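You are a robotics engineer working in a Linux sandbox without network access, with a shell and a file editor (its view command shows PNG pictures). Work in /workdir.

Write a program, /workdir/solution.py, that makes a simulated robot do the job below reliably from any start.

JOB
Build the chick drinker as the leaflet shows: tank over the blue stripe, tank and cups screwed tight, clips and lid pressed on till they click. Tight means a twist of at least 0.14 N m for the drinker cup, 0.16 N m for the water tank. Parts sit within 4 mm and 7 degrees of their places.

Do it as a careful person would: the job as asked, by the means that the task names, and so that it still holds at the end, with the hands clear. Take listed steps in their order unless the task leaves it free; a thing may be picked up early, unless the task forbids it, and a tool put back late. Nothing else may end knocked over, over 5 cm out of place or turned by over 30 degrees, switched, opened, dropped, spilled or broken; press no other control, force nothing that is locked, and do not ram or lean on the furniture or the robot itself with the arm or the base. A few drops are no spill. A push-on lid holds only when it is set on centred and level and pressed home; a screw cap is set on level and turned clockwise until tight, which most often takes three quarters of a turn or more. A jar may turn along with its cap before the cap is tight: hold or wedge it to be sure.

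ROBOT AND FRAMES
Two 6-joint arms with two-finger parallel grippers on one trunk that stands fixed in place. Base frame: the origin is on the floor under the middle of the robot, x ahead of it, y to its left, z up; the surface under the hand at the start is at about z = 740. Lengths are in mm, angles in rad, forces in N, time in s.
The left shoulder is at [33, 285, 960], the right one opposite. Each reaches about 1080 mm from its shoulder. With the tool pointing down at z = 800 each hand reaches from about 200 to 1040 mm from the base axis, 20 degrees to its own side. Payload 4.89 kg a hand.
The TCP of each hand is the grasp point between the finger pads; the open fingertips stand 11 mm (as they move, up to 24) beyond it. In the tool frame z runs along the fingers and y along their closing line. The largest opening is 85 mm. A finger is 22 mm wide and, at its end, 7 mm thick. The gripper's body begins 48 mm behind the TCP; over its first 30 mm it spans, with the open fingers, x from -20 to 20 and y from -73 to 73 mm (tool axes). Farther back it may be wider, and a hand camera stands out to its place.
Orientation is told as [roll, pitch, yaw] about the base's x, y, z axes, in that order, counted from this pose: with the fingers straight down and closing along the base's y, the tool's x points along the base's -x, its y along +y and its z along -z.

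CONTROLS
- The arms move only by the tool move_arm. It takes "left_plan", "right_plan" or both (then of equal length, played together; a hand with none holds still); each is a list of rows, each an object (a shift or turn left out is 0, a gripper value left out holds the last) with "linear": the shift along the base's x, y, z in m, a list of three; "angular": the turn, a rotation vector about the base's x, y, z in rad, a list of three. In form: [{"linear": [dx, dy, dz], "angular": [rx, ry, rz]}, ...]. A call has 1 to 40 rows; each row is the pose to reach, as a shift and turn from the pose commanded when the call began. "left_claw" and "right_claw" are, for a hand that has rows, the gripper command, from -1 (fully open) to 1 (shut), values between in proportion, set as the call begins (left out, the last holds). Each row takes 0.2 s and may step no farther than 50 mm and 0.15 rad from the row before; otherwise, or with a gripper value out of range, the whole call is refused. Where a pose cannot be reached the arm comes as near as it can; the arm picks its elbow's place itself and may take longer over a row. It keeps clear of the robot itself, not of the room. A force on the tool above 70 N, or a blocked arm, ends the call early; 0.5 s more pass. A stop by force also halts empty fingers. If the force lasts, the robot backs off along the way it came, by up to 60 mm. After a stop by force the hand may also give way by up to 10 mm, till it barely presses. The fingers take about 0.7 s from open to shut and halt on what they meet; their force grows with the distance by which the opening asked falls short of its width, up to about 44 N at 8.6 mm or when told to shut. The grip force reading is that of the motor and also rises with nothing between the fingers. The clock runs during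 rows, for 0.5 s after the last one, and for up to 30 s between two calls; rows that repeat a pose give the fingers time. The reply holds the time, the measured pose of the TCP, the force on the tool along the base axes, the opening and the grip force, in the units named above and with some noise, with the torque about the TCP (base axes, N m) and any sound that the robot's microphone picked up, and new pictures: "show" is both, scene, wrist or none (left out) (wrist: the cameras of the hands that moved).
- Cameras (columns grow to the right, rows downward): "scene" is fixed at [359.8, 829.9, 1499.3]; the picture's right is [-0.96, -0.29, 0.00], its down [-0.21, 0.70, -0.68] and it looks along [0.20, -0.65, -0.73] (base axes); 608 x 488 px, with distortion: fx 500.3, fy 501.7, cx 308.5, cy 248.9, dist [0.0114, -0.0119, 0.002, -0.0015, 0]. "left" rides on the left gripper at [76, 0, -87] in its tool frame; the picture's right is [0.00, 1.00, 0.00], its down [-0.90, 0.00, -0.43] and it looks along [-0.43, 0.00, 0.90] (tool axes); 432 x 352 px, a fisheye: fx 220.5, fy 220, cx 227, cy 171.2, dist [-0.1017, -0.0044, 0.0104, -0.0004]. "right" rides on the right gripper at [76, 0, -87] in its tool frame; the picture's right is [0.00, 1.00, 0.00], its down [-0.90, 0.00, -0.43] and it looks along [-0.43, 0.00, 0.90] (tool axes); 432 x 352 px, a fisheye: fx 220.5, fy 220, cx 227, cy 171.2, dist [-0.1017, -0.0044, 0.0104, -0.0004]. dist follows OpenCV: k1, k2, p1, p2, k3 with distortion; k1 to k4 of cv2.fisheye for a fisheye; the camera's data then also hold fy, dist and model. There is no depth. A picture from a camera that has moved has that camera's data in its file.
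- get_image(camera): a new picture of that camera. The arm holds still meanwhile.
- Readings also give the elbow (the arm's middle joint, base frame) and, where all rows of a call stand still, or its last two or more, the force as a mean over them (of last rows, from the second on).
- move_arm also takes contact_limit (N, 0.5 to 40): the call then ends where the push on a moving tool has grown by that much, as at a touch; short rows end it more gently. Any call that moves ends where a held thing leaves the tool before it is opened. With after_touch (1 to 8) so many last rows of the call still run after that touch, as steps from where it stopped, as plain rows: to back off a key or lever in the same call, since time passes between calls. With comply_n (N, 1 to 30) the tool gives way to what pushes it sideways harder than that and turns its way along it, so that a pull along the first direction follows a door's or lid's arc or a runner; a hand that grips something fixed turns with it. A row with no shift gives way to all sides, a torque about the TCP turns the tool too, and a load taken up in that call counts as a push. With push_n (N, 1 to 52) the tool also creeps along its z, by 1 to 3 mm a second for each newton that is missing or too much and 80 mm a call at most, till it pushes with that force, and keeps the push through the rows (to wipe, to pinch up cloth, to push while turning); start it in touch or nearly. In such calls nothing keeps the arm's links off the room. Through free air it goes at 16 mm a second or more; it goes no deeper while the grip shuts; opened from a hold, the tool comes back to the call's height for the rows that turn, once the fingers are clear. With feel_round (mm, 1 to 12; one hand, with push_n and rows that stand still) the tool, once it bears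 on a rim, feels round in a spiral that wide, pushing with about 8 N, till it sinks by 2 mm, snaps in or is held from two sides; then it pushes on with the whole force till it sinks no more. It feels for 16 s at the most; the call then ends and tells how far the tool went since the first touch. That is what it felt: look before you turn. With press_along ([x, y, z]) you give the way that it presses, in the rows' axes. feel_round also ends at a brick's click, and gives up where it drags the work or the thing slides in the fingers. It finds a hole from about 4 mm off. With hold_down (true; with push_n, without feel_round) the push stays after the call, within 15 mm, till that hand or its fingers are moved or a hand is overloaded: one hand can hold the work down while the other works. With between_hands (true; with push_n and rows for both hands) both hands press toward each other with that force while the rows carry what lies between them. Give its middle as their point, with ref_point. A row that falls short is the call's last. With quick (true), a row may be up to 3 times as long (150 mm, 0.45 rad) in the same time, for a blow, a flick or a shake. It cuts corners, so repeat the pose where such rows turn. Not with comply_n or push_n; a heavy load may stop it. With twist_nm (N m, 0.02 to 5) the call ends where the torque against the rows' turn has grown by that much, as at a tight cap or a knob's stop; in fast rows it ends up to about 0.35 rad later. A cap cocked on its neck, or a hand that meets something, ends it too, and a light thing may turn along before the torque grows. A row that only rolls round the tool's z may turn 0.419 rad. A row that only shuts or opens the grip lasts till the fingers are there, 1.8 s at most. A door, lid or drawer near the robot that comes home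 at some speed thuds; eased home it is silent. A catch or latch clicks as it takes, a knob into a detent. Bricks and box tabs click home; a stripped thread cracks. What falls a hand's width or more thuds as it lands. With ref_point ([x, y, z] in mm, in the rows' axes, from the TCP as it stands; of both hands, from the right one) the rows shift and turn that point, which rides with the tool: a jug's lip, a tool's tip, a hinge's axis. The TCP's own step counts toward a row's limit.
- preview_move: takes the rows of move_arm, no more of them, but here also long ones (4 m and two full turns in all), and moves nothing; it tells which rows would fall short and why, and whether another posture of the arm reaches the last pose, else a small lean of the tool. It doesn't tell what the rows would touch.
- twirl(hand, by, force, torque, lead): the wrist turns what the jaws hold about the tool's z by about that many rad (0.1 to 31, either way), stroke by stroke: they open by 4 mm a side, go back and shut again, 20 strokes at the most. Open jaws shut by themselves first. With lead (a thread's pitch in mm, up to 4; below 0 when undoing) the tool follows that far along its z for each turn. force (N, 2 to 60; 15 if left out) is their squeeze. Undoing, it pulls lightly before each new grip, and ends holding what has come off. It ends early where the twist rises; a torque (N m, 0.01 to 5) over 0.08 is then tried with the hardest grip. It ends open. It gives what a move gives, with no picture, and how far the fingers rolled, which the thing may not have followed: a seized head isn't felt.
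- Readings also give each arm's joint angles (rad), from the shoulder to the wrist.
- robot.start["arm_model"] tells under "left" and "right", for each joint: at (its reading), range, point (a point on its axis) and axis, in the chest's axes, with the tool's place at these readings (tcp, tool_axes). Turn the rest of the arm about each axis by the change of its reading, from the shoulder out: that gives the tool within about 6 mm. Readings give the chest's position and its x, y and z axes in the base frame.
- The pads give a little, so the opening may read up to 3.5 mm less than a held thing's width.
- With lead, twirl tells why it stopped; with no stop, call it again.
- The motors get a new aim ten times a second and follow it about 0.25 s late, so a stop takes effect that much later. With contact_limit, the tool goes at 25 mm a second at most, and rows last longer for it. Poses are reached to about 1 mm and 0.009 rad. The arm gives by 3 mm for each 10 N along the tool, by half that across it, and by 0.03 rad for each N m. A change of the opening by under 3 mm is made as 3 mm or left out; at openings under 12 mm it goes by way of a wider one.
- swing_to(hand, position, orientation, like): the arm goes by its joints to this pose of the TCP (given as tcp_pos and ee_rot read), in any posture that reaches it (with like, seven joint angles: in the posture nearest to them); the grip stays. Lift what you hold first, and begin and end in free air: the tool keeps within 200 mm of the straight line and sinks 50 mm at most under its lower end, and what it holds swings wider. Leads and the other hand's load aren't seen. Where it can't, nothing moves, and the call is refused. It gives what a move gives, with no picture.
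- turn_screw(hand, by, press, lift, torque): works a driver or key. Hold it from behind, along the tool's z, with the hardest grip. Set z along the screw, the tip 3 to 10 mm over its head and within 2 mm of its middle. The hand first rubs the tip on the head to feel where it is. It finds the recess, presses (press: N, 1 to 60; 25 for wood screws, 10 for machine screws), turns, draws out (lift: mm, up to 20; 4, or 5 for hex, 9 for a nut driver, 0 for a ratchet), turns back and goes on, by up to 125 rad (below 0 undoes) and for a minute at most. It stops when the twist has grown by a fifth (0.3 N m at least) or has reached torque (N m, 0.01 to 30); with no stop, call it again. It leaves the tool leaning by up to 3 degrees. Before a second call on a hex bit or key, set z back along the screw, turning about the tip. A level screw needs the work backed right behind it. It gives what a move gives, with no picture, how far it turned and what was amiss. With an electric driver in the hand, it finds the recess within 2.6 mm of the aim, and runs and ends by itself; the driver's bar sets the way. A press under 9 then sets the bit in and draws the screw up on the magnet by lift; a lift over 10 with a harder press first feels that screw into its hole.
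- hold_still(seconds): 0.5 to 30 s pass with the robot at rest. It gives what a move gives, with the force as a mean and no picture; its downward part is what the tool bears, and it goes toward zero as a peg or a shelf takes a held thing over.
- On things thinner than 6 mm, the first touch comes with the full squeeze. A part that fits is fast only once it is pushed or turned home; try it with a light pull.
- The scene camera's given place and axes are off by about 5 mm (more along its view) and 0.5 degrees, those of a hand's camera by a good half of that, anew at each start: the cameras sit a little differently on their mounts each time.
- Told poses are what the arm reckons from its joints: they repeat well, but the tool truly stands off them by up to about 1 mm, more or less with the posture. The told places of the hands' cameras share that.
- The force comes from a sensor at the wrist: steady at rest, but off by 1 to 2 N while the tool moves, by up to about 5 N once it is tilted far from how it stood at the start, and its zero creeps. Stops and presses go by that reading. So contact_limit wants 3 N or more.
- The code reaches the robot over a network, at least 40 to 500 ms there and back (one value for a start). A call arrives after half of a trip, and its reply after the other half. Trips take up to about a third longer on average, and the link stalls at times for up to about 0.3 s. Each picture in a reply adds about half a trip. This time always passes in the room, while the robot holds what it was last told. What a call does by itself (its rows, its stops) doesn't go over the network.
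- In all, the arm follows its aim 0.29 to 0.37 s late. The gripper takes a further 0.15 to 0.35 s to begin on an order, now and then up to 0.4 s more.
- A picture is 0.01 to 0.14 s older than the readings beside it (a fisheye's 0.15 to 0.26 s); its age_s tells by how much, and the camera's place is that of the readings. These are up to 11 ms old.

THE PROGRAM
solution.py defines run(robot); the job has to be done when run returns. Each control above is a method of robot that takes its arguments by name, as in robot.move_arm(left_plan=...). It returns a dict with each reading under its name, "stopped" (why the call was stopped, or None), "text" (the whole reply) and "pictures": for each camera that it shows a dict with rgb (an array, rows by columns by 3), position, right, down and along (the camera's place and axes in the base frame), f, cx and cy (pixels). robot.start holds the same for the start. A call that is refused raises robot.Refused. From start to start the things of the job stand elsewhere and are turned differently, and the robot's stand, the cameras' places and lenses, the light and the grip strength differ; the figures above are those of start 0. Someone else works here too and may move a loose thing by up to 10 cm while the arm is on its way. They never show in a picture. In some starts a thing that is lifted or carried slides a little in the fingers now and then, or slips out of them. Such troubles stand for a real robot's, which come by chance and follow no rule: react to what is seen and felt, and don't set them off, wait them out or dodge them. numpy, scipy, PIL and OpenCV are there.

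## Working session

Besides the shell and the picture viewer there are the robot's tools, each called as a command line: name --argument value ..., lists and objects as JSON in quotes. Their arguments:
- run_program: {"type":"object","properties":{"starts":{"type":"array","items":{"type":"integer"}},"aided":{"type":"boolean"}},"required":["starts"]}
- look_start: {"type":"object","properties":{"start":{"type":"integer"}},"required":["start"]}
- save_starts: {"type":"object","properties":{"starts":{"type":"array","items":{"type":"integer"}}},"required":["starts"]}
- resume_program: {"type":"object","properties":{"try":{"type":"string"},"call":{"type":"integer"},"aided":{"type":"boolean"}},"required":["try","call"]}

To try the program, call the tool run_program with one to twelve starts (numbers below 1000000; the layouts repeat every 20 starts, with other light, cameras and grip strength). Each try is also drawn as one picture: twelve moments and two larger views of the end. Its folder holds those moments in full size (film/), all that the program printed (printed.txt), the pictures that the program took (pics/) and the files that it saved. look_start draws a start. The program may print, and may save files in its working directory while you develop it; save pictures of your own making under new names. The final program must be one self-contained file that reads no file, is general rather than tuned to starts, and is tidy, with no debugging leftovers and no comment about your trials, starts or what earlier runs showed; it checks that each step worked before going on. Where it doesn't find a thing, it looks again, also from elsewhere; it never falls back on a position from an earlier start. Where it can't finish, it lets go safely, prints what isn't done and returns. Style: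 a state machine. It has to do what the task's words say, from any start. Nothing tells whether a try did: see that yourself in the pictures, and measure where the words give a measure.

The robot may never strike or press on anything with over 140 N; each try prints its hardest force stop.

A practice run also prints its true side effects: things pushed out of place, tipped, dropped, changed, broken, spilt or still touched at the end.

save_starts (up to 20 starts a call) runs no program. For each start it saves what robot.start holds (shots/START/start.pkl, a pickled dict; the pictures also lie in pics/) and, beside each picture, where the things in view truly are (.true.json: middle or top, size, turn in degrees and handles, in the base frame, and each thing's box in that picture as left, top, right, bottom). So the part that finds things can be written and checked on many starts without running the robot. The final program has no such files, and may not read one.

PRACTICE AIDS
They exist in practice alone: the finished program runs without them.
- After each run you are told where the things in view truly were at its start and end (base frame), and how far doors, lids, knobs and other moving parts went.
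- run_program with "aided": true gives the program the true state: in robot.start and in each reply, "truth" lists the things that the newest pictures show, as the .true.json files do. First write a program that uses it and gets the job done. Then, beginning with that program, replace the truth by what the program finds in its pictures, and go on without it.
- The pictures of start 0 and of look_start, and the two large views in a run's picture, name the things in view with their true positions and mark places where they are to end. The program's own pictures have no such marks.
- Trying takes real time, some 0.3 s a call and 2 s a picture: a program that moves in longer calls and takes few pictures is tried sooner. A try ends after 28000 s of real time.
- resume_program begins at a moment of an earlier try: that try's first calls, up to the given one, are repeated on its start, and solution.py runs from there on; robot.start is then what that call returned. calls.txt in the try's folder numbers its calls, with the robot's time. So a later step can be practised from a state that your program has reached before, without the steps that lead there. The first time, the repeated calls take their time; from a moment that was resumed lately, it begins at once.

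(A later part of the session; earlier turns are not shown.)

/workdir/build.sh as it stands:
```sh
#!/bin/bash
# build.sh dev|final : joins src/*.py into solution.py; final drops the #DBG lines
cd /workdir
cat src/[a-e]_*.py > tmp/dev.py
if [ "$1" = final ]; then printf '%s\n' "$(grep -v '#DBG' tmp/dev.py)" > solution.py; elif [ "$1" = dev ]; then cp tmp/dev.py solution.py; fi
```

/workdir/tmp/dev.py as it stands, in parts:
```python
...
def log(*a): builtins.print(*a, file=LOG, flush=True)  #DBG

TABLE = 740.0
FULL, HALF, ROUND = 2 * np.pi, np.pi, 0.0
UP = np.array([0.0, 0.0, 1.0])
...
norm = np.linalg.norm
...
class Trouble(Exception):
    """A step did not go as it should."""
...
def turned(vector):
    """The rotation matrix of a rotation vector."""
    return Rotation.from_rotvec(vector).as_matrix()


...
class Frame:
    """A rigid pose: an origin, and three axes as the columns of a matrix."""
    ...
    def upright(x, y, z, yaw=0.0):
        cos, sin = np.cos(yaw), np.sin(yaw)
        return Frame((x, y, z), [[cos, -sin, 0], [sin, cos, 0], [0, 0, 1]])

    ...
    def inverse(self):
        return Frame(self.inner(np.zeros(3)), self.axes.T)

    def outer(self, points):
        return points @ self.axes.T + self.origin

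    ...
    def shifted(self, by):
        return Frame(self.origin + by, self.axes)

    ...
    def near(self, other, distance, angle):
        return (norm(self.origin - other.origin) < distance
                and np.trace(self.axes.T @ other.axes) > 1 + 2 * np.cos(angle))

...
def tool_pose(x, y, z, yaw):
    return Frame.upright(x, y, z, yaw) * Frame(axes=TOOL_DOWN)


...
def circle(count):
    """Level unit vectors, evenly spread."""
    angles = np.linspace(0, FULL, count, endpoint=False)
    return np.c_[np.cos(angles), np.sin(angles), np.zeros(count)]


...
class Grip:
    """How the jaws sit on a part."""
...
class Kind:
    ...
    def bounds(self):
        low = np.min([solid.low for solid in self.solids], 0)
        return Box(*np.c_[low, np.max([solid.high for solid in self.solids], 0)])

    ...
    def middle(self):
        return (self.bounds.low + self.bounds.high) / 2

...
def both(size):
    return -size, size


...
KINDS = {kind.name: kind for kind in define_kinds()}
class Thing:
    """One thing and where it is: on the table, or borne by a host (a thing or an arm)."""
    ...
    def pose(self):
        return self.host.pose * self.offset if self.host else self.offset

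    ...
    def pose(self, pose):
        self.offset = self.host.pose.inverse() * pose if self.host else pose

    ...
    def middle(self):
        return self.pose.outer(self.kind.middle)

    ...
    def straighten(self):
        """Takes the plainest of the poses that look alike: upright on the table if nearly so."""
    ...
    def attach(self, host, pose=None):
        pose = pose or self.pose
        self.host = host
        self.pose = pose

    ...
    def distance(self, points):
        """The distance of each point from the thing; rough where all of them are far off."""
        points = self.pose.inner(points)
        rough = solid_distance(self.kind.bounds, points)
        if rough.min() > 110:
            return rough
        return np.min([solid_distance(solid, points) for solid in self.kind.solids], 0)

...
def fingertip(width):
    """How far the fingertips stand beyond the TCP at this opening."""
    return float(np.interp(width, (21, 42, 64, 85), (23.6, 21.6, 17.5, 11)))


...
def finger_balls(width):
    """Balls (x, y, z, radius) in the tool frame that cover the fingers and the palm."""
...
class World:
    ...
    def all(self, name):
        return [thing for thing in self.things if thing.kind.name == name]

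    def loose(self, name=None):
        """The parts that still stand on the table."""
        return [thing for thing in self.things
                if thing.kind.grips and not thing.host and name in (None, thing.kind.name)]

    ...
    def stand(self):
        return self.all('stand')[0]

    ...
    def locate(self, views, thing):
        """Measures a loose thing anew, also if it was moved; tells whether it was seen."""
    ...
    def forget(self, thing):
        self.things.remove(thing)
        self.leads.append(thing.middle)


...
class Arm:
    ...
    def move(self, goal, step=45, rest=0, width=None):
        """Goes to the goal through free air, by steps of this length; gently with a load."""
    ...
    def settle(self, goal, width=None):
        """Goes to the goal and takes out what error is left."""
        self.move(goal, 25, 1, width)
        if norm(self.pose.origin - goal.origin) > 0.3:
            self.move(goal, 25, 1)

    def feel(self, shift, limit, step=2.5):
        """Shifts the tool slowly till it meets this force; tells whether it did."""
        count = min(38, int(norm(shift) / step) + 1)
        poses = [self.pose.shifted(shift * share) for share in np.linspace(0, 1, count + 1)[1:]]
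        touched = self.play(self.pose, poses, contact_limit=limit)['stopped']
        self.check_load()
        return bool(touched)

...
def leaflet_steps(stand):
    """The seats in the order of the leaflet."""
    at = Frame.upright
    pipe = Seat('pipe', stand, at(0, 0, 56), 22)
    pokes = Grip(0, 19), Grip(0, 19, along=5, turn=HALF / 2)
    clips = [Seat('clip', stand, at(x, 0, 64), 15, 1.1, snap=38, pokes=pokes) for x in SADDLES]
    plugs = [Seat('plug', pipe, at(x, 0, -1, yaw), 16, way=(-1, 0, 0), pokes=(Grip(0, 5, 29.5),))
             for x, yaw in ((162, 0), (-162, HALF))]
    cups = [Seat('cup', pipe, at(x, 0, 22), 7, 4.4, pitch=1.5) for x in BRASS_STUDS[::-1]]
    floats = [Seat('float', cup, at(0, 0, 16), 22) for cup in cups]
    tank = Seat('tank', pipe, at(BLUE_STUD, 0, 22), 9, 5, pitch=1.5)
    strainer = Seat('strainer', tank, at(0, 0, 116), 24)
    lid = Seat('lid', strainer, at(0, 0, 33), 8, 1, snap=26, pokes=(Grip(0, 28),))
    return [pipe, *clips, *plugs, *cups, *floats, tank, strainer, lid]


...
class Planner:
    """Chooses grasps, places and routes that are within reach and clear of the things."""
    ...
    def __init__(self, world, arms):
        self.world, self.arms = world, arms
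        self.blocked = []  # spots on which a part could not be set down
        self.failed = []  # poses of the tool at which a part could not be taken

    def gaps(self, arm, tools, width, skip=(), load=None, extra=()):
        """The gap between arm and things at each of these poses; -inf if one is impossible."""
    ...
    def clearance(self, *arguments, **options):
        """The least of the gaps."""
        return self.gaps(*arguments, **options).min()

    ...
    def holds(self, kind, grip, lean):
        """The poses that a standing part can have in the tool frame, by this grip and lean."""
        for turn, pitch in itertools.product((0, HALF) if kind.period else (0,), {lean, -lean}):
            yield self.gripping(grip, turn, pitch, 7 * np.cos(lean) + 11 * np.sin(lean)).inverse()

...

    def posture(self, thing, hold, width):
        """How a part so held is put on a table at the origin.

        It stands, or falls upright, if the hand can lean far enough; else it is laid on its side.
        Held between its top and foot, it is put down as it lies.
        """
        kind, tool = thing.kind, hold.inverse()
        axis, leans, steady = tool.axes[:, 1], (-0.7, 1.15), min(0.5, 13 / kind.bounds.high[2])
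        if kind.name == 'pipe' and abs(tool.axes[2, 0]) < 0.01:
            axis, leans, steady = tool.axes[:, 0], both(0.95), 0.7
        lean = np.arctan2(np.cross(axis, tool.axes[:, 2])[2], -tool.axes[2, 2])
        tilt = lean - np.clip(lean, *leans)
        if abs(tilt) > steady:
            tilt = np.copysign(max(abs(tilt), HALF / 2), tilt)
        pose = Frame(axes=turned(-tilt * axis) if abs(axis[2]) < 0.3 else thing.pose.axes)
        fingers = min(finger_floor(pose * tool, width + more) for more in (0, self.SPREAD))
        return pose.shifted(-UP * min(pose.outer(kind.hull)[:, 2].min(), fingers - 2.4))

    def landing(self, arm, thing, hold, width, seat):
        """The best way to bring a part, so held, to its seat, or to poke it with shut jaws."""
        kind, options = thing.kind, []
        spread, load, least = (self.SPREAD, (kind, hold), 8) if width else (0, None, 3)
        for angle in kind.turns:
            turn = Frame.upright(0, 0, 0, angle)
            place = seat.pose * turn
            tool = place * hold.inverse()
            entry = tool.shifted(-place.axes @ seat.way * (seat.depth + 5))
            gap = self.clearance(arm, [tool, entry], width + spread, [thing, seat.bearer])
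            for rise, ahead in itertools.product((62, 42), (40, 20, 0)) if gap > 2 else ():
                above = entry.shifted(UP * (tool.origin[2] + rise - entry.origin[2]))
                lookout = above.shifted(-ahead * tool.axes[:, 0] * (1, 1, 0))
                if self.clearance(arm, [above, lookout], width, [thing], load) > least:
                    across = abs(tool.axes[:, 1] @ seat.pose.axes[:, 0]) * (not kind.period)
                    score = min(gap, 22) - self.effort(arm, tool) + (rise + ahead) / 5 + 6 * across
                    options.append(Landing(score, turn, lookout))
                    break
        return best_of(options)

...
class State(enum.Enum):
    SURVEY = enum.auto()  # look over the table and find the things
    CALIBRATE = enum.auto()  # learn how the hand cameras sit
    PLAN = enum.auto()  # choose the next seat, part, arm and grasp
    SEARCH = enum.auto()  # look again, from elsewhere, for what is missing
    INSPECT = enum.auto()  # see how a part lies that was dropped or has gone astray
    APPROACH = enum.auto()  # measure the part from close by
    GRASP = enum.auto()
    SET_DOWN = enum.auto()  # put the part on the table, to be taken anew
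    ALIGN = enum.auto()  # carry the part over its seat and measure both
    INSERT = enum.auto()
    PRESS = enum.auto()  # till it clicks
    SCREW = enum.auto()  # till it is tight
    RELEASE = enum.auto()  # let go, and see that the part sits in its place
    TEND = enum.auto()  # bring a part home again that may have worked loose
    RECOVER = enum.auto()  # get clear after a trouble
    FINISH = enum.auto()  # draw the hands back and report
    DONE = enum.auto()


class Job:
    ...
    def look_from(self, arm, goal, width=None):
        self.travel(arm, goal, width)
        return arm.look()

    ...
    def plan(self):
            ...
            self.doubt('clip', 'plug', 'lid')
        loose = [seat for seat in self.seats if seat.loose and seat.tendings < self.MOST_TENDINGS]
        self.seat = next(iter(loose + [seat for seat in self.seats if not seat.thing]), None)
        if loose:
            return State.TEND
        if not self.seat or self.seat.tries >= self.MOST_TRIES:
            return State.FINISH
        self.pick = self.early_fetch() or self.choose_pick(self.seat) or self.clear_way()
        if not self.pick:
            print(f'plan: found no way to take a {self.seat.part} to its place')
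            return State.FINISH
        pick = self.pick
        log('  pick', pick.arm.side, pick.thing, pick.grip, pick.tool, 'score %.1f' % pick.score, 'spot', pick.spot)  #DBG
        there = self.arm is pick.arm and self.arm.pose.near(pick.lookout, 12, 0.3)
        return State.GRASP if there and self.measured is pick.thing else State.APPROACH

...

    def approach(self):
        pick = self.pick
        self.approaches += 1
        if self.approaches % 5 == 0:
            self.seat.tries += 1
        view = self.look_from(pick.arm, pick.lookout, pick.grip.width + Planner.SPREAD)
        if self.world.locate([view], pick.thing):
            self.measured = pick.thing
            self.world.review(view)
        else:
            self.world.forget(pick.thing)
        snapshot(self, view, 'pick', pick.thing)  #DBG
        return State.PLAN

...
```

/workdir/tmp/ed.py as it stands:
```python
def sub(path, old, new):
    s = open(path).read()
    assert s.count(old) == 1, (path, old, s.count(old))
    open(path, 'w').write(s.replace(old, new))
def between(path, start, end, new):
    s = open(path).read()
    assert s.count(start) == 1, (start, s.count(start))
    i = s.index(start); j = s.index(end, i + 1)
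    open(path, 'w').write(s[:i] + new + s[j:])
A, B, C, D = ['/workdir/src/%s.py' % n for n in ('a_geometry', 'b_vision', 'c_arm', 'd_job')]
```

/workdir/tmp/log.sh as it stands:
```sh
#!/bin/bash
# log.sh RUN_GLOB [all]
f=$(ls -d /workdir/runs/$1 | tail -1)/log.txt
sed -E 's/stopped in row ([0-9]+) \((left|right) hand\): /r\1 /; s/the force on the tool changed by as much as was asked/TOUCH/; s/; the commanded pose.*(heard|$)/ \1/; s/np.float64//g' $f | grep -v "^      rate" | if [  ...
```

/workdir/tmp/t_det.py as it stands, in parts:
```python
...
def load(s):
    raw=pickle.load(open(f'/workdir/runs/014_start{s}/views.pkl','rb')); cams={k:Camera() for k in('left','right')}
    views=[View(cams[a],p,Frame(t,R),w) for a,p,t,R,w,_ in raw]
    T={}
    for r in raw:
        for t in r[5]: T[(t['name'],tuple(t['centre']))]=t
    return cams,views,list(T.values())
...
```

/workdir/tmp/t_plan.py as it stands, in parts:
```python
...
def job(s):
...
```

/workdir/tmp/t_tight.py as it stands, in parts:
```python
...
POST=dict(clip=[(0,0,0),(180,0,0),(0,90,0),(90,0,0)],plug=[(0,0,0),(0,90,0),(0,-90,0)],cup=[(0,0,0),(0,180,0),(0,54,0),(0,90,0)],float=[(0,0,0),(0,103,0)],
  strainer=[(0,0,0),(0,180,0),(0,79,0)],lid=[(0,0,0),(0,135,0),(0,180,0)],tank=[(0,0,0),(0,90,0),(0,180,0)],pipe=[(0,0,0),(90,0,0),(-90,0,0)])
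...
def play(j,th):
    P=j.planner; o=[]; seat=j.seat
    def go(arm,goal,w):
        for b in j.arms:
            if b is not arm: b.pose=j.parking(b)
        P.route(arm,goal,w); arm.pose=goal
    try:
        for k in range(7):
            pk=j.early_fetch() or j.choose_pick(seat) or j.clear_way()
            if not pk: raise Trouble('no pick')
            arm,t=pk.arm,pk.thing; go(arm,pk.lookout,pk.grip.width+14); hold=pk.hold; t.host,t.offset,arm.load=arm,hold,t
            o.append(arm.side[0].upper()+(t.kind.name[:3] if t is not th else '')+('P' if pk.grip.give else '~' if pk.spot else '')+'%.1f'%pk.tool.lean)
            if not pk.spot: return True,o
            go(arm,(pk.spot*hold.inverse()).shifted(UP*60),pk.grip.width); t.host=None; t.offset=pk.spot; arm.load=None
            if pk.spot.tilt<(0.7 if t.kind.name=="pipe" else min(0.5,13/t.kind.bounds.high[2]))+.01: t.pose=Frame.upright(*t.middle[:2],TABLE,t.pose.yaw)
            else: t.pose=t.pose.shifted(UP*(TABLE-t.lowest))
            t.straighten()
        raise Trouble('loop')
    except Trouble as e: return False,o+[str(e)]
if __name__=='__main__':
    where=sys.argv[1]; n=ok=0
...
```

```bash
cd /workdir; tmp/log.sh 035_start88 all | cut -c1-250 | sed -n 716,760p; grep -n -B3 -A25 pop runs/035_start95/log.txt | sed -E 's/stopped in row ([0-9]+) \((left|right) hand\): /r\1 /; s/the force on the tool changed by as much as was asked/TOUCH/; s/; the commanded pose.*(heard|$)/ \1/; s/np.float64//g' | cut -c1-250; grep pop runs/035_start88/log.txt | cut -c1-600
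```

```text
ALIGN tank
    #472 1285s l <470.0 30.7 1041.8 y-1.243 t-0.002> w54.3 F [-0.8 -0.8 -0.3] T [ 0.1  -0.12 -0.03]  
    #473 1289s l <769.8 182.8 1040.6 y-0.522 t-0.009> w54.0 F [-0.7 -0.5 -0.3] T [ 0.05 -0.13 -0.01]  
    #474 1291s l <769.3 182.6 1011.4 y-0.522 t-0.009> w54.0 F [-0.9 -0.7 -0.2] T [ 0.1  -0.12 -0.01]  
    #475 picture [ 0.32  0.89 -0.65]
  held 0.79 slide -0.2 (0.79)
  stand 0.69 <734.6 81.3 740.0 y-1.571 t0.000> [-0.04 -0.38  0.  ]
INSERT tank
    #476 1295s l <734.8 201.9 1011.6 y-0.522 t-0.004> w54.0 F [-0.6 -0.5  0. ] T [ 0.08 -0.09 -0.01]  
    #477 1296s l <733.1 202.5 1011.4 y-0.522 t-0.004> w54.0 F [-0.6 -0.4 -0.2] T [ 0.07 -0.08 -0.03]  
    #478 1301s l <735.4 202.0 963.5 y-0.522 t-0.004> w54.0 F [-0.9 -0.5  0.1] T [ 0.05 -0.15 -0.01] {'contact_limit': 5} 
    #479 1302s l <734.2 202.6 963.3 y-0.522 t-0.004> w54.0 F [-0.6 -0.2 -0.2] T [ 0.04 -0.07  0.02]  
    #480 1304s l <733.8 201.2 963.1 y-0.522 t-0.009> w54.0 F [-0.7  0.1 -0.2] T [ 0.01 -0.09  0.01]  
    #481 1306s l <733.6 201.8 955.3 y-0.522 t-0.008> w54.0 F [-1.  -0.4  0.7] T [ 0.05 -0.09  0.  ] {'contact_limit': 4} r6 TOUCH 
  short 1.1 aside [ 0.43 -0.63 -6.07]
SCREW tank
    #482 1373s l <734.9 202.0 952.5 y-2.785 t-0.006> w68.0 F [-0.8  0.   0. ] T [-0.01 -0.13  0.  ] {'by': 24.943951023931955, 'force': 20, 'torque': 0.28, 'lead': (1.5)}  heard: snap, snap fingers rolled: 17.977 strokes: 7
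    #483 1397s l <735.0 203.0 953.0 y0.566 t-0.009> w67.6 F [-1.  -0.3  0. ] T [ 0.04 -0.15 -0.02] {'by': 8, 'force': 20, 'torque': 0.28, 'lead': (1.5)} the twist at the wrist rose to the torque asked for fingers rolled: 0.663 strokes: 2 stopped: the
  rolled 18.64 True
RELEASE tank
    #484 1398s l <735.0 203.0 953.0 y0.566 t-0.009> w67.6 F [-0.8 -0.5  0.1] T [ 0.06 -0.13 -0.03]  
    #485 1400s l <735.0 202.9 1020.8 y0.566 t-0.009> w67.6 F [-0.8 -0.6 -0.3] T [ 0.08 -0.11 -0.02]  
PLAN tank
TEND clip
PLAN clip
TEND clip
PLAN clip
TEND clip
PLAN clip
TEND clip
    #486 1404s l <760.2 1.0 1020.9 y0.004 t-0.381> w0.0 F [-1.8 -0.1  0.2] T [ 0.   -0.2   0.02]  
    #487 1406s l <760.4 2.0 911.3 y-0.004 t-0.379> w0.0 F [-2.1 -0.4  0.6] T [ 0.04 -0.24  0.05]  
    #488 picture [ 0.61  1.29 -0.7 ]
  stand 0.67 <734.5 82.2 740.0 y-1.567 t0.000> [0.22 0.85 0.  ]
    #489 1408s l <723.5 2.2 911.2 y0.004 t-0.382> w0.0 F [-1.7 -0.3  0.7] T [ 0.03 -0.2   0.04]  
    #490 1412s l <723.7 1.6 868.9 y0.004 t-0.381> w0.0 F [-2.  -0.4  0.6] T [ 0.05 -0.22  0.04] {'contact_limit': 5} 
    #491 1413s l <723.7 1.6 869.1 y0.004 t-0.381> w0.0 F [-1.8 -0.2  0.7] T [ 0.01 -0.19  0.03]  
    #492 1415s l <723.1 2.7 869.1 y0.004 t-0.381> w0.0 F [-2.1 -0.5  0.9] T [ 0.04 -0.21  0.03]  
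    #493 1420s l <723.1 2.3 848.6 y0.004 t-0.381> w0.0 F [-2.  -0.2  1.3] T [ 0.02 -0.25  0.04] {'contact_limit': 3.5} r23 TOUCH 
    #494 1422s l <723.1 2.3 848.7 y0.004 t-0.381> w0.0 F [-2.4 -0.1  0.7] T [-0.01 -0.27  0.04]  
  tend left lean 0.38 short -0.3 [0.59 0.17 0.08] True
    #495 1423s l <723.6 2.5 869.0 y0.005 t-0.379> w0.0 F [-1.8 -0.2  0.3] T [ 0.02 -0.21  0.  ]  
    #496 1425s l <724.1 2.2 910.7 y0.004 t-0.381> w0.0 F [-2.2 -0.2  0.3] T [ 0.04 -0.28  0.01]  
PLAN clip
TEND plug
333-  short 11.6 aside [11.56  0.14  0.34]
334-    #192 picture [-0.86 -0.88 -0.45]
335-  held 0.54 slide -1.0 (0.54)
336:    #193 365s l <782.1 250.4 828.3 y-1.562 t-0.027> w23.9 F [ 0.2 -0.1 -0.6] T [ 0.13 -0.01 -0.01] {'push_n': 8, 'feel_round': 3, 'press_along': [0.002236182062858977, -0.9999974997417667, 0.0]} r2 it sank and bears again, or is held from two sid
337-  short 0.5 aside [ 0.47 -1.47 -4.53]
338-    #194 366s l <781.9 251.1 827.4 y-1.569 t-0.001> w23.9 F [ 0.3  0.8 -1.5] T [0.21 0.   0.03]  
339-RELEASE plug
340-    #195 367s l <782.2 251.1 828.3 y-1.569 t-0.001> w38.0 F [ 0.2 -0.9 -0.3] T [0.14 0.02 0.01]  
341-    #196 369s l <782.1 251.1 895.9 y-1.569 t-0.001> w38.0 F [ 0.7 -0.8 -0.7] T [ 0.13  0.11 -0.03]  
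342-    #197 picture [-0.95 -0.65 -0.5 ]
343-  confirm 1.29 colour 0.72 [1.78 1.28 0.  ]
344-PLAN plug
345-TEND clip
346-    #198 370s l <781.8 251.1 939.0 y-1.569 t-0.001> w0.0 F [ 0.2 -0.8 -0.7] T [ 0.11  0.03 -0.01]  
347-    #199 373s l <784.3 119.1 938.5 y-1.569 t-0.001> w0.0 F [ 0.1  0.4 -0.3] T [-0.04  0.01 -0.01]  
348-    #200 375s l <783.9 118.1 908.2 y-1.569 t-0.001> w0.0 F [0.  0.6 0.4] T [-0.06  0.    0.  ]  
349-    #201 picture [-0.65 -0.75 -0.7 ]
350-  stand 0.85 <783.5 78.3 740.0 y-1.566 t0.000> [-0.92 -0.34  0.  ]
351-    #202 376s l <783.4 158.5 908.8 y-1.569 t-0.002> w0.0 F [ 0.2 -1.7  0.1] T [ 0.25  0.01 -0.01]  
352-    #203 378s l <782.7 157.6 907.7 y-1.560 t-0.002> w0.0 F [ 0.1 -1.5  0.3] T [ 0.22  0.   -0.01]  
353-    #204 382s l <783.9 158.6 866.4 y-1.560 t-0.002> w0.0 F [ 1.  -0.5  0.5] T [0.06 0.14 0.  ] {'contact_limit': 5} 
354-    #205 383s l <782.3 158.3 866.1 y-1.569 t-0.007> w0.0 F [ 0.9 -0.8  0.5] T [ 0.12  0.13 -0.01]  
355-    #206 384s l <782.9 157.8 867.1 y-1.569 t-0.009> w0.0 F [ 0.  -1.   0.1] T [0.15 0.01 0.  ]  
356-    #207 389s l <783.6 158.3 847.7 y-1.569 t-0.009> w0.0 F [-0.6 -1.   0.9] T [ 0.17 -0.09  0.01] {'contact_limit': 3.5} r23 TOUCH 
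357-    #208 390s l <783.7 158.2 847.6 y-1.569 t-0.009> w0.0 F [-1.  -0.7  4.1] T [ 0.15 -0.07  0.  ]  
358-    #209 391s l <783.9 158.2 847.5 y-1.569 t-0.010> w0.0 F [-1.5 -0.7  5.7] T [ 0.17 -0.05  0.  ]  
359-    #210 392s l <783.9 158.2 847.4 y-1.569 t-0.009> w0.0 F [-2.2 -0.5  8.2] T [ 0.18 -0.02 -0.02]  
360-    #211 394s l <784.0 158.1 847.3 y-1.569 t-0.010> w0.0 F [-3.3 -0.5 11.9] T [ 0.23 -0.01 -0.02]  
361-    #212 395s l <783.9 158.2 847.2 y-1.569 t-0.013> w0.0 F [-2.2 -1.8 13.3] T [ 0.17 -0.04  0.01]  
    #481 1306s l <733.6 201.8 955.3 y-0.522 t-0.008> w54.0 F [-1.  -0.4  0.7] T [ 0.05 -0.09  0.  ] {'contact_limit': 4} stopped in row 6 (left hand): the force on the tool changed by as much as was asked; the commanded pose now lies on the row's line heard: pop, pop
```

```bash
cd /workdir/tmp; ls ../runs/035_start88/s48*; cat t_poke2.py | head -30; cat > t88.py <<'E'
from t_plan import *
d=pickle.load(open('/workdir/runs/035_start88/s488_seat_stand.pkl','rb'))
j=job(8); W=j.world; W.things=[Thing(KINDS[n],Frame(o,a)) for n,o,a,h in d['things']]
for t in W.things: print(t)
j.seats=leaflet_steps(W.stand)
for seat in j.seats[:-2]:
    th=min(W.all(seat.part),key=lambda t:norm(t.pose.origin-seat.pose.origin)); th.attach(seat.bearer); seat.thing=th
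seat=j.seats[1]; th=seat.thing; P=j.planner
print(seat.pose, th)
for lean in (*P.LEANS,1.0,1.2):
  for grip in seat.pokes:
    for arm in j.arms:
      for hold in P.holds(th.kind,grip,lean):
        for ang in th.kind.turns:
            tool=seat.pose*Frame.upright(0,0,0,ang)*hold.inverse(); entry=tool.shifted(UP*20)
            g=P.clearance(arm,[tool,entry],0,[th,seat.bearer])
            if g>-1: print(lean,grip.along,arm.side,tool,'%.1f'%g, P.landing(arm,th,hold,0,seat) is not None)
E
python3 t88.py
```

```text
../runs/035_start88/s488_seat_stand.pkl
exec(open('/workdir/tmp/t_poke.py').read().split('for x,y in')[0])
for x,y in ((685,231),(835,80),(835,235)):
    job=Job(R); w=job.world
    stand=Thing(KINDS['stand'],Frame.upright(x,y,TABLE,-HALF/2)); w.things.append(stand)
    seats=leaflet_steps(stand)
    for n,s in enumerate(seats):
        t=Thing(KINDS[s.part],s.pose); t.attach(s.bearer); s.thing=t; w.things.append(t)
    q=seats[1]
    for arm in job.arms:
      for aside in (3,6,9):
        out=[]
        for lean in (1.0,1.1,1.2,1.3):
            best=[]
            for hold in job.planner.holds(q.thing.kind,Grip(0,19,aside,HALF/2),lean):
              for turn in (0,HALF):
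                tool=(q.pose*Frame.upright(0,0,0,turn)*hold.inverse())
                best.append([job.planner.clearance(arm,[tool.shifted(UP*h)],0,[q.thing,q.bearer]) for h in (0,20,42)])
            out.append('%.2f %s'%(lean,np.round(max(best),1)))
        print(x,y,arm.side,aside,*out)
print(finger_balls(0)[:22])
stand<734.5 82.2 740.0 y-1.567 t0.000>
leaflet<910.0 -67.5 740.0 y-0.020 t0.000>
cup<734.5 41.0 818.0 y0.530 t0.000>
cup<734.0 121.3 818.0 y0.530 t0.000>
float<734.0 121.3 834.0 y0.530 t0.000>
float<735.0 -38.9 834.0 y0.792 t0.000>
float<734.5 41.0 834.0 y0.530 t0.000>
strainer<559.8 -179.6 740.0 y-0.898 t0.000>
lid<716.8 339.6 740.0 y-0.000 t0.000>
pipe<734.3 81.0 796.0 y-1.564 t0.000>
tank<733.5 203.0 818.0 y-1.564 t0.000>
clip<734.8 2.2 804.0 y-1.567 t0.000>
plug<733.2 243.0 795.0 y1.577 t0.000>
plug<735.3 -81.0 795.0 y-1.564 t0.000>
clip<734.1 162.2 804.0 y-1.567 t0.000>
cup<735.0 -38.9 818.0 y0.530 t0.000>
<734.1 162.2 804.0 y-1.567 t0.000> clip<734.1 162.2 804.0 y-1.567 t0.000>
1.0 5 right <715.2 162.1 845.0 y-3.138 t-1.000> 1.0 False
1.0 5 right <715.2 162.1 845.0 y0.004 t-1.000> 1.0 False
1.0 5 left <715.2 162.1 845.0 y0.004 t-1.000> 1.0 False
1.2 5 right <713.7 162.1 841.8 y-3.138 t-1.200> 2.8 False
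1.2 5 right <713.7 162.1 841.8 y0.004 t-1.200> 2.8 False
1.2 5 left <713.7 162.1 841.8 y0.004 t-1.200> 2.8 False
```

```bash
cd /workdir/tmp; cat >> t88.py <<'E'
print()
arm=j.arms[1]
for lean in (1.0,1.1,1.2,1.3,1.4):
  for along in (3,5,7):
    for hold in P.holds(th.kind,Grip(0,19,along,HALF/2),lean):
        for ang in th.kind.turns:
            tool=seat.pose*Frame.upright(0,0,0,ang)*hold.inverse(); entry=tool.shifted(UP*20)
            g=P.gaps(arm,[tool,entry],0,[th,seat.bearer])
            if g.min()>-1:
                o=[]
                for rise, ahead in itertools.product((62, 42), (40, 20, 0)):
                    above = entry.shifted(UP * (tool.origin[2] + rise - entry.origin[2]))
                    lookout = above.shifted(-ahead * tool.axes[:, 0] * (1, 1, 0))
                    o.append(P.gaps(arm,[above,lookout],0,[th]).round(1))
                print(lean,along,tool,g,*o)
E
python3 t88.py | tail -22
```

```text
clip<734.8 2.2 804.0 y-1.567 t0.000>
plug<733.2 243.0 795.0 y1.577 t0.000>
plug<735.3 -81.0 795.0 y-1.564 t0.000>
clip<734.1 162.2 804.0 y-1.567 t0.000>
cup<735.0 -38.9 818.0 y0.530 t0.000>
<734.1 162.2 804.0 y-1.567 t0.000> clip<734.1 162.2 804.0 y-1.567 t0.000>
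1.0 5 right <715.2 162.1 845.0 y-3.138 t-1.000> 1.0 False
1.0 5 right <715.2 162.1 845.0 y0.004 t-1.000> 1.0 False
1.0 5 left <715.2 162.1 845.0 y0.004 t-1.000> 1.0 False
1.2 5 right <713.7 162.1 841.8 y-3.138 t-1.200> 2.8 False
1.2 5 right <713.7 162.1 841.8 y0.004 t-1.200> 2.8 False
1.2 5 left <713.7 162.1 841.8 y0.004 t-1.200> 2.8 False

1.0 3 <717.2 162.1 845.0 y0.004 t-1.000> [-0.85 -0.85] [ -0.8 -18.1] [ -0.8 -10.3] [-0.8 -0.8] [ -0.8 -18.1] [ -0.8 -10.3] [-0.8 -0.8]
1.0 5 <715.2 162.1 845.0 y0.004 t-1.000> [0.98 0.98] [  1.  -16.9] [ 1.  -8.6] [1. 1.] [  1.  -16.9] [ 1.  -8.6] [1. 1.]
1.0 7 <713.2 162.1 845.0 y0.004 t-1.000> [2.83 2.83] [  2.8 -15.5] [ 2.8 -6.9] [2.8 2.8] [  2.8 -15.5] [ 2.8 -6.9] [2.8 2.8]
1.1 3 <716.3 162.1 843.5 y0.004 t-1.100> [1.53 1.53] [  1.5 -14. ] [ 1.5 -6.6] [1.5 1.5] [  1.5 -14. ] [ 1.5 -6.6] [1.5 1.5]
1.1 5 <714.3 162.1 843.5 y0.004 t-1.100> [2.59 2.59] [  2.6 -12.5] [ 2.6 -4.9] [2.6 2.6] [  2.6 -12.5] [ 2.6 -4.9] [2.6 2.6]
1.1 7 <712.3 162.1 843.5 y0.004 t-1.100> [3.04 3.04] [  3.  -10.9] [ 3.  -3.1] [3. 3.] [  3.  -10.9] [ 3.  -3.1] [3. 3.]
1.2 3 <715.7 162.1 841.8 y0.004 t-1.200> [2.37 2.37] [ 2.4 -9.3] [ 2.4 -3. ] [2.4 2.4] [ 2.4 -9.3] [ 2.4 -3. ] [2.4 2.4]
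1.2 5 <713.7 162.1 841.8 y0.004 t-1.200> [2.75 2.75] [ 2.8 -7.6] [ 2.8 -1.2] [2.8 2.8] [ 2.8 -7.6] [ 2.8 -1.2] [2.8 2.8]
1.2 7 <711.7 162.1 841.8 y0.004 t-1.200> [3.24 3.24] [ 3.2 -5.9] [3.2 0.6] [3.2 3.2] [ 3.2 -5.9] [3.2 0.6] [3.2 3.2]
```

```bash
cd /workdir/tmp; python3 - <<'E'
from ed import *
sub(C,"Grip(0, 19, along=5, turn=HALF / 2)","Grip(0, 19, along=7, turn=HALF / 2)")
sub(C,"""        spread, load, least = (self.SPREAD, (kind, hold), 8) if width else (0, None, 3)
""","""        spread, load, least = (self.SPREAD, (kind, hold), 8) if width else (0, None, 1.5)
""")
sub(C,"(40, 20, 0)) if gap > 2 else ():","(40, 20, 0)) if gap > min(2, least) else ():")
E
cd ..; ./build.sh; awk 'length>100 && !/#DBG/' src/*.py; cd tmp; export OMP_NUM_THREADS=1 OPENBLAS_NUM_THREADS=1; (timeout 560 python3 t_tight.py wall 0 130 > w0.txt 2>&1 &); timeout 560 python3 t_lean.py 40 100 > w1.txt 2>&1; sleep 120; grep -v "^ok" w0.txt w1.txt; wc -l w0.txt w1.txt
```

```text
            for rise, ahead in itertools.product((62, 42), (40, 20, 0)) if gap > min(2, least) else ():
w0.txt:FAIL wall 18 strainer (0, 180, 0) rel [ 81. 132.  20.] x 966.0 8s no pick
w0.txt:FAIL wall 38 plug (0, 0, 0) rel [  76. -103.   12.] x 961.0 5s no pick
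w1.txt:FAIL 61 float 1.02 rel [ -37. -164.   22.] x 698.0 15s no pick
w1.txt:FAIL 69 float 0.97 rel [  67. -104.   23.] x 902.0 7s no pick
w1.txt:FAIL 98 strainer 1.19 rel [82. 23. 29.] x 967.0 4s no pick
w1.txt:57 of 60
  128 w0.txt
   61 w1.txt
  189 total
```

```bash
cd /workdir/tmp; cat > t_flush.py <<'E'
# planner with parts flush against the stand
from t_tight import *
NAMES=['pipe','clip','plug','cup','float','tank','strainer','lid']
def fcase(seed,names=NAMES):
    rnd=np.random.default_rng(seed); s=rnd.integers(20); j=job(s); W=j.world; name=names[seed%len(names)]
    k=[x.part for x in j.seats].index(name)
    for seat in j.seats[:k]:
        th=W.loose(seat.part)[0]; th.attach(seat.bearer,seat.pose); seat.thing=th
    seat=j.seat=j.seats[k]; parts=W.loose(seat.part); th=parts[0]
    for o in parts[1:]: W.things.remove(o)
    st=W.stand; others=[t for t in W.things if t is not th]
    for _ in range(300):
        post=POST[name][rnd.integers(len(POST[name]))]
        side=rnd.choice(['front','front','front','back','left','right']) if name!='pipe' else rnd.choice(['front','front','front','back'])
        n=dict(front=(-1,0,0),back=(1,0,0),left=(0,1,0),right=(0,-1,0))[side]; n=np.array(n,float); t=np.cross(UP,n)
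        yaw=rnd.integers(4)*HALF/2 if name!='pipe' else rnd.choice([-1,1])*HALF/2
        ax=turned(UP*(yaw+rnd.normal(0,.05 if name!='pipe' else .02)))@turned(np.radians(post))
        pose=Frame(st.pose.origin,ax)*Frame(-th.kind.middle); pose=pose.shifted(t*rnd.uniform(-1,1)*((140 if name!='pipe' else 90) if n[0] else 40)); pts=pose.outer(th.kind.hull)
        pose=pose.shifted(UP*(TABLE-pts[:,2].min())+n*((50 if n[0] else 150)+rnd.uniform(.3,7)-((pts-st.pose.origin)@n).min())); pts=pose.outer(th.kind.hull)
        th.pose=pose
        if min(o.distance(pts).min() for o in others)>0.2 and min(th.distance(o.pose.outer(o.kind.hull)).min() for o in others)>0.2:
            th.straighten(); return j,th,post,side
if __name__=='__main__':
    n=ok=0
    for seed in (range(int(sys.argv[1]),int(sys.argv[2])) if len(sys.argv)==3 else map(int,sys.argv[1].split(','))):
        c=fcase(seed)
        if not c: continue
        j,th,post,side=c; t0=time.time(); rel=(th.middle-j.world.stand.pose.origin).round(); pos=th.middle.round()
        good,o=play(j,th); n+=1; ok+=good
        print('ok  ' if good else 'FAIL',seed,th.kind.name,post,side,'rel',rel,'x',pos[0],'%.0fs'%(time.time()-t0),*o,flush=True)
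    print(ok,'of',n)
E
export OMP_NUM_THREADS=1 OPENBLAS_NUM_THREADS=1; (timeout 560 python3 t_flush.py 0 96 > w0.txt 2>&1 &); timeout 560 python3 t_flush.py 96 192 > w1.txt 2>&1; sleep 15; grep -v "^ok" w0.txt w1.txt; wc -l w0.txt w1.txt
```

```text
w0.txt:FAIL 0 pipe (90, 0, 0) front rel [-66. -64.  14.] x 719.0 13s no pick
w0.txt:FAIL 8 pipe (0, 0, 0) front rel [-72. -52.  15.] x 763.0 28s no pick
w0.txt:FAIL 16 pipe (90, 0, 0) front rel [-74.  82.  14.] x 661.0 10s no pick
w0.txt:FAIL 24 pipe (0, 0, 0) back rel [70.  1. 15.] x 905.0 13s no pick
w0.txt:FAIL 32 pipe (0, 0, 0) back rel [ 69. -32.  15.] x 854.0 19s no pick
w0.txt:FAIL 40 pipe (0, 0, 0) back rel [71. 18. 15.] x 806.0 15s no pick
w0.txt:FAIL 48 pipe (90, 0, 0) front rel [-70. -35.  14.] x 615.0 29s no pick
w0.txt:FAIL 56 pipe (-90, 0, 0) front rel [-70. -40.  14.] x 765.0 15s no pick
w0.txt:FAIL 64 pipe (-90, 0, 0) front rel [-66.  63.  14.] x 669.0 11s no pick
w0.txt:FAIL 72 pipe (-90, 0, 0) front rel [-69.  69.  14.] x 666.0 12s no pick
w0.txt:FAIL 80 pipe (0, 0, 0) back rel [ 66. -27.  15.] x 951.0 8s no pick
w0.txt:FAIL 88 pipe (90, 0, 0) front rel [-65.  53.  14.] x 670.0 12s no pick
w0.txt:84 of 96
w1.txt:FAIL 96 pipe (0, 0, 0) front rel [-67. -74.  15.] x 618.0 21s no pick
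w1.txt:FAIL 101 tank (0, 90, 0) front rel [-78.  36.  27.] x 607.0 5s no pick
w1.txt:FAIL 104 pipe (-90, 0, 0) front rel [-70.  67.  14.] x 765.0 20s no pick
w1.txt:FAIL 109 tank (0, 90, 0) front rel [-81.  47.  27.] x 654.0 6s Rstr~0.0 no pick
w1.txt:FAIL 112 pipe (0, 0, 0) back rel [ 66. -87.  15.] x 801.0 10s no pick
w1.txt:FAIL 120 pipe (90, 0, 0) front rel [-70.  28.  14.] x 615.0 21s no pick
w1.txt:FAIL 128 pipe (90, 0, 0) front rel [-68.  17.  14.] x 767.0 20s no pick
w1.txt:FAIL 136 pipe (0, 0, 0) front rel [-72.  23.  15.] x 663.0 9s no pick
w1.txt:FAIL 140 float (0, 103, 0) left rel [ 22. 170.  13.] x 857.0 5s no pick
w1.txt:FAIL 144 pipe (-90, 0, 0) front rel [-68.  73.  14.] x 617.0 20s no pick
w1.txt:FAIL 152 pipe (0, 0, 0) front rel [-69.  -7.  15.] x 716.0 21s no pick
w1.txt:FAIL 160 pipe (90, 0, 0) front rel [-68. -26.  14.] x 667.0 16s no pick
w1.txt:FAIL 168 pipe (0, 0, 0) front rel [-69. -55.  15.] x 766.0 21s no pick
w1.txt:FAIL 176 pipe (-90, 0, 0) front rel [-71.  87.  14.] x 764.0 17s no pick
w1.txt:FAIL 184 pipe (0, 0, 0) front rel [-70. -39.  15.] x 765.0 20s no pick
w1.txt:81 of 96
   97 w0.txt
   97 w1.txt
  194 total
```

```bash
cd /workdir/tmp; python3 - <<'E'
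from ed import *
sub(C,"""        spread, load, least = (self.SPREAD, (kind, hold), 8) if width else (0, None, 1.5)
""","""        spread, load, least = (self.SPREAD, (kind, hold), 8) if width else (0, None, 1.5)
""")
sub(C,"""            gap = self.clearance(arm, [tool, entry], width + spread, [thing, seat.bearer])
            for rise, ahead in itertools.product((62, 42), (40, 20, 0)) if gap > min(2, least) else ():
""","""            gap = self.clearance(arm, [tool, entry], width + spread, [thing, seat.bearer])
            if gap <= min(2, least):
                continue
            for rise, ahead in itertools.product((62, 42), (40, 20, 0)):
""")
sub(C,"""    def posture(self, thing, hold, width):
""","""    def push_lines(self, thing):
        \"\"\"The cost, a point and the shift of each straight push that should free a wedged part.\"\"\"
        world, points = self.world, thing.pose.outer(thing.kind.hull)
        loose, lengths = world.loose(), np.arange(50, 240, 10)
        fixed = [other for other in world.things if other not in loose]

        def gaps(others, places):
            return np.min([other.distance(places) for other in others if other is not thing], 0)

        for way in circle(16) @ world.stand.pose.axes.T:
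            aside = np.cross(UP, way)
            half = abs((points - thing.middle) @ aside).max()
            for offset in (0, *both(half - 8), *both(half + 2)):
                swing = abs(offset) / half  # pushed at one end, its middle goes half as far
                middles = thing.middle + np.outer(lengths / (1 + swing), way)
                roomy = lengths[gaps(fixed, middles) > thing.kind.bounds.high[1] + 36]
                if roomy.size:
                    swept = points + np.linspace(0, roomy[0] * way, 10)[:, None]
                    least = gaps(fixed, swept).min(1)
                    if least.min() > min(least[0], 0) - 1:
                        crowding = max(0, 10 - gaps(world.things, swept[-5:]).min())
                        cost = roomy[0] + 40 * swing + 30 * (swing > 1) + 5 * crowding
                        yield cost, thing.middle + offset * aside, roomy[0] * way

    def push_starts(self, thing, point, way):
        \"\"\"The poses in which shut fingers stand just behind a part, on a line through the point.\"\"\"
        balls, backs = finger_balls(0), np.arange(0, 200, 2)
        top = thing.pose.outer(thing.kind.hull)[:, 2].max()
        heights = max(thing.lowest, TABLE) + 6, max(top - 11, TABLE + 6)
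        for lean, height, quarter in itertools.product((0, 0.35, 0.7), heights, range(4)):
            upright = tool_pose(0, 0, 0, np.arctan2(way[1], way[0]) + quarter * HALF / 2)
            tip = Frame((*point[:2], height), turned([0, -lean, 0])) * upright
            tool = tip * Frame(-UP * fingertip(0))
            places = tool.outer(balls[:, :3]) - np.outer(backs, way)[:, None]
            touching = thing.distance(places) < balls[:, 3]
            if touching[:, balls[:, 2] > 0].any():
                yield tool.shifted(-way * (backs[touching.any(1)].max() + 6))

    def shove(self, thing):
        \"\"\"An arm, its starting pose and its shift, to push a part that no grasp fits.\"\"\"
        for least, line in itertools.product((4, 1), sorted(self.push_lines(thing), key=first)):
            _, point, shift = line
            starts = self.push_starts(thing, point, shift / norm(shift))
            for start, arm in itertools.product(starts, self.arms):
                down = [start.shifted(UP * rise) for rise in (0, 20, 45, self.RISE)]
                across = [start.shifted(shift * share) for share in np.linspace(0, 1, 12)]
                if (not any(start.near(other, 4, 0.4) for other in self.failed)
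                        and self.clearance(arm, down, 0) > 1
                        and self.clearance(arm, down + across, 0, [thing]) > least):
                    return arm, start, shift
        return None

    def posture(self, thing, hold, width):
""")
sub(D,"""    APPROACH = enum.auto()  # measure the part from close by
""","""    SHOVE = enum.auto()  # push a part out of a place too tight for the fingers
    APPROACH = enum.auto()  # measure the part from close by
""")
sub(D,"""        if not self.pick:
            print(f'plan: found no way to take a {self.seat.part} to its place')
            return State.FINISH
""","""        if not self.pick:
            return State.SHOVE
""")
sub(D,"""    def approach(self):
""","""    def shove(self):
        world, planner = self.world, self.planner
        self.seat.tries += 1
        for part in world.loose(self.seat.part):
            if (push := planner.shove(part)):
                break
        else:
            print(f'shove: found no way to take a {self.seat.part} to its place')
            return State.FINISH
        (arm, start, shift), place = push, part.middle
        log('  shove', arm.side, part, start, shift)  #DBG
        view = self.look_from(arm, start.shifted(UP * Planner.RISE), 0)
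        if world.locate([view], part) and norm(part.middle - place) < 6:
            planner.failed.append(start)
            arm.settle(start.shifted(UP * 42))
            if not arm.feel(start.origin - arm.pose.origin, 6, 4):
                arm.feel(shift, 12, 6)
                arm.move(arm.pose.shifted(-5 * shift / norm(shift)))
                part.pose = part.pose.shifted(shift / 2)
        world.forget(part)
        return State.RECOVER

    def approach(self):
""")
sub(C,"self.failed = []  # poses of the tool at which a part could not be taken","self.failed = []  # poses of the tool that were tried on a part to no avail")
sub('/workdir/tmp/t_tight.py',"""            if not pk: raise Trouble('no pick')
""","""            if not pk:
                t1=time.time(); sh=P.shove(th)
                if not sh: raise Trouble('no pick')
                arm,start,shift=sh; go(arm,start.shifted(UP*68),0); w=shift/norm(shift); off=(start.outer(UP*23.6)-th.middle)@np.cross(UP,w)
                o.append('%sSHOVE(%s off %.0f z %.0f lean %.1f %.0fs)'%(arm.side[0].upper(),shift[:2].round(),off,start.outer(UP*23.6)[2]-TABLE,start.lean,time.time()-t1))
                half=abs((th.pose.outer(th.kind.hull)-th.middle)@np.cross(UP,w)).max()
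                th.pose=th.pose.shifted((shift-6*w)/(1+abs(off)/half)); th.pose=th.pose.shifted(UP*(TABLE-th.lowest)); continue
""")
E
cd ..; ./build.sh; awk 'length>100 && !/#DBG/' src/*.py; cd tmp; export OMP_NUM_THREADS=1 OPENBLAS_NUM_THREADS=1; (timeout 560 python3 t_flush.py 0,8,16,24,32,40,48,56,64,72,80,88 > w2.txt 2>&1 &); timeout 560 python3 t_flush.py 96,101,104,109,112,120,128,136,140,144,152,160 > w3.txt 2>&1; sleep 30; cat w2.txt w3.txt
```

```text
ok   0 pipe (90, 0, 0) front rel [-66. -64.  14.] x 719.0 21s LSHOVE([   0. -140.] off 0 z 6 lean 0.4 2s) R~0.0 L0.0
ok   8 pipe (0, 0, 0) front rel [-72. -52.  15.] x 763.0 34s RSHOVE([-60.   0.] off 152 z 19 lean 0.4 2s) L0.0
ok   16 pipe (90, 0, 0) front rel [-74.  82.  14.] x 661.0 14s LSHOVE([-57. -57.] off -128 z 17 lean 0.0 3s) R~0.0 L0.0
ok   24 pipe (0, 0, 0) back rel [70.  1. 15.] x 905.0 18s RSHOVE([65. 27.] off -153 z 19 lean 0.4 4s) L~0.2 L0.0
ok   32 pipe (0, 0, 0) back rel [ 69. -32.  15.] x 854.0 30s LSHOVE([   0. -170.] off 0 z 6 lean 0.0 4s) LP0.0 L0.0
ok   40 pipe (0, 0, 0) back rel [71. 18. 15.] x 806.0 19s LSHOVE([60.  0.] off 152 z 19 lean 0.0 2s) L0.0
ok   48 pipe (90, 0, 0) front rel [-70. -35.  14.] x 615.0 36s RSHOVE([-60.   0.] off 152 z 6 lean 0.0 2s) LP0.0 R0.0
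ok   56 pipe (-90, 0, 0) front rel [-70. -40.  14.] x 765.0 17s RSHOVE([-60.   0.] off 152 z 6 lean 0.0 2s) L~0.0 L0.0
ok   64 pipe (-90, 0, 0) front rel [-66.  63.  14.] x 669.0 15s LSHOVE([-71. -71.] off -126 z 17 lean 0.4 3s) R~0.0 L0.0
ok   72 pipe (-90, 0, 0) front rel [-69.  69.  14.] x 666.0 13s LSHOVE([-65. -27.] off -146 z 6 lean 0.0 2s) L~0.0 L0.0
ok   80 pipe (0, 0, 0) back rel [ 66. -27.  15.] x 951.0 12s LSHOVE([   0. -180.] off 0 z 6 lean 0.0 3s) L~0.7 L0.0
ok   88 pipe (90, 0, 0) front rel [-65.  53.  14.] x 670.0 15s LSHOVE([-70.   0.] off -152 z 17 lean 0.0 2s) R~0.0 L0.0
12 of 12
ok   96 pipe (0, 0, 0) front rel [-67. -74.  15.] x 618.0 27s RSHOVE([-65.  27.] off 143 z 19 lean 0.0 2s) L0.0
ok   101 tank (0, 90, 0) front rel [-78.  36.  27.] x 607.0 11s RSHOVE([-74.  31.] off 67 z 43 lean 0.4 3s) L~0.4 L0.0
ok   104 pipe (-90, 0, 0) front rel [-70.  67.  14.] x 765.0 23s LSHOVE([  0. 130.] off -0 z 6 lean 0.0 1s) L~0.0 L0.0
ok   109 tank (0, 90, 0) front rel [-81.  47.  27.] x 654.0 11s Rstr~0.0 LSHOVE([-65. -27.] off -67 z 43 lean 0.0 3s) R~0.4 L0.0
ok   112 pipe (0, 0, 0) back rel [ 66. -87.  15.] x 801.0 17s LSHOVE([  69. -166.] off 75 z 6 lean 0.0 6s) L0.0
ok   120 pipe (90, 0, 0) front rel [-70.  28.  14.] x 615.0 25s LSHOVE([-60.   0.] off -152 z 6 lean 0.0 2s) R~0.0 L0.0
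ok   128 pipe (90, 0, 0) front rel [-68.  17.  14.] x 767.0 25s LSHOVE([  0. 180.] off -0 z 6 lean 0.0 2s) L~0.0 L0.0
ok   136 pipe (0, 0, 0) front rel [-72.  23.  15.] x 663.0 12s LSHOVE([-55. -23.] off -145 z 19 lean 0.4 2s) L0.0
ok   140 float (0, 103, 0) left rel [ 22. 170.  13.] x 857.0 10s LSHOVE([-85.  85.] off -25 z 6 lean 0.0 3s) L~0.8 L0.0
ok   144 pipe (-90, 0, 0) front rel [-68.  73.  14.] x 617.0 20s RSHOVE([  0. 130.] off -0 z 6 lean 0.0 2s) L~0.0 L0.0
ok   152 pipe (0, 0, 0) front rel [-69.  -7.  15.] x 716.0 23s RSHOVE([-65.  27.] off 145 z 6 lean 0.0 2s) L0.0
ok   160 pipe (90, 0, 0) front rel [-68. -26.  14.] x 667.0 19s RSHOVE([-70.   0.] off 152 z 17 lean 0.0 2s) L~0.0 L0.0
12 of 12
```

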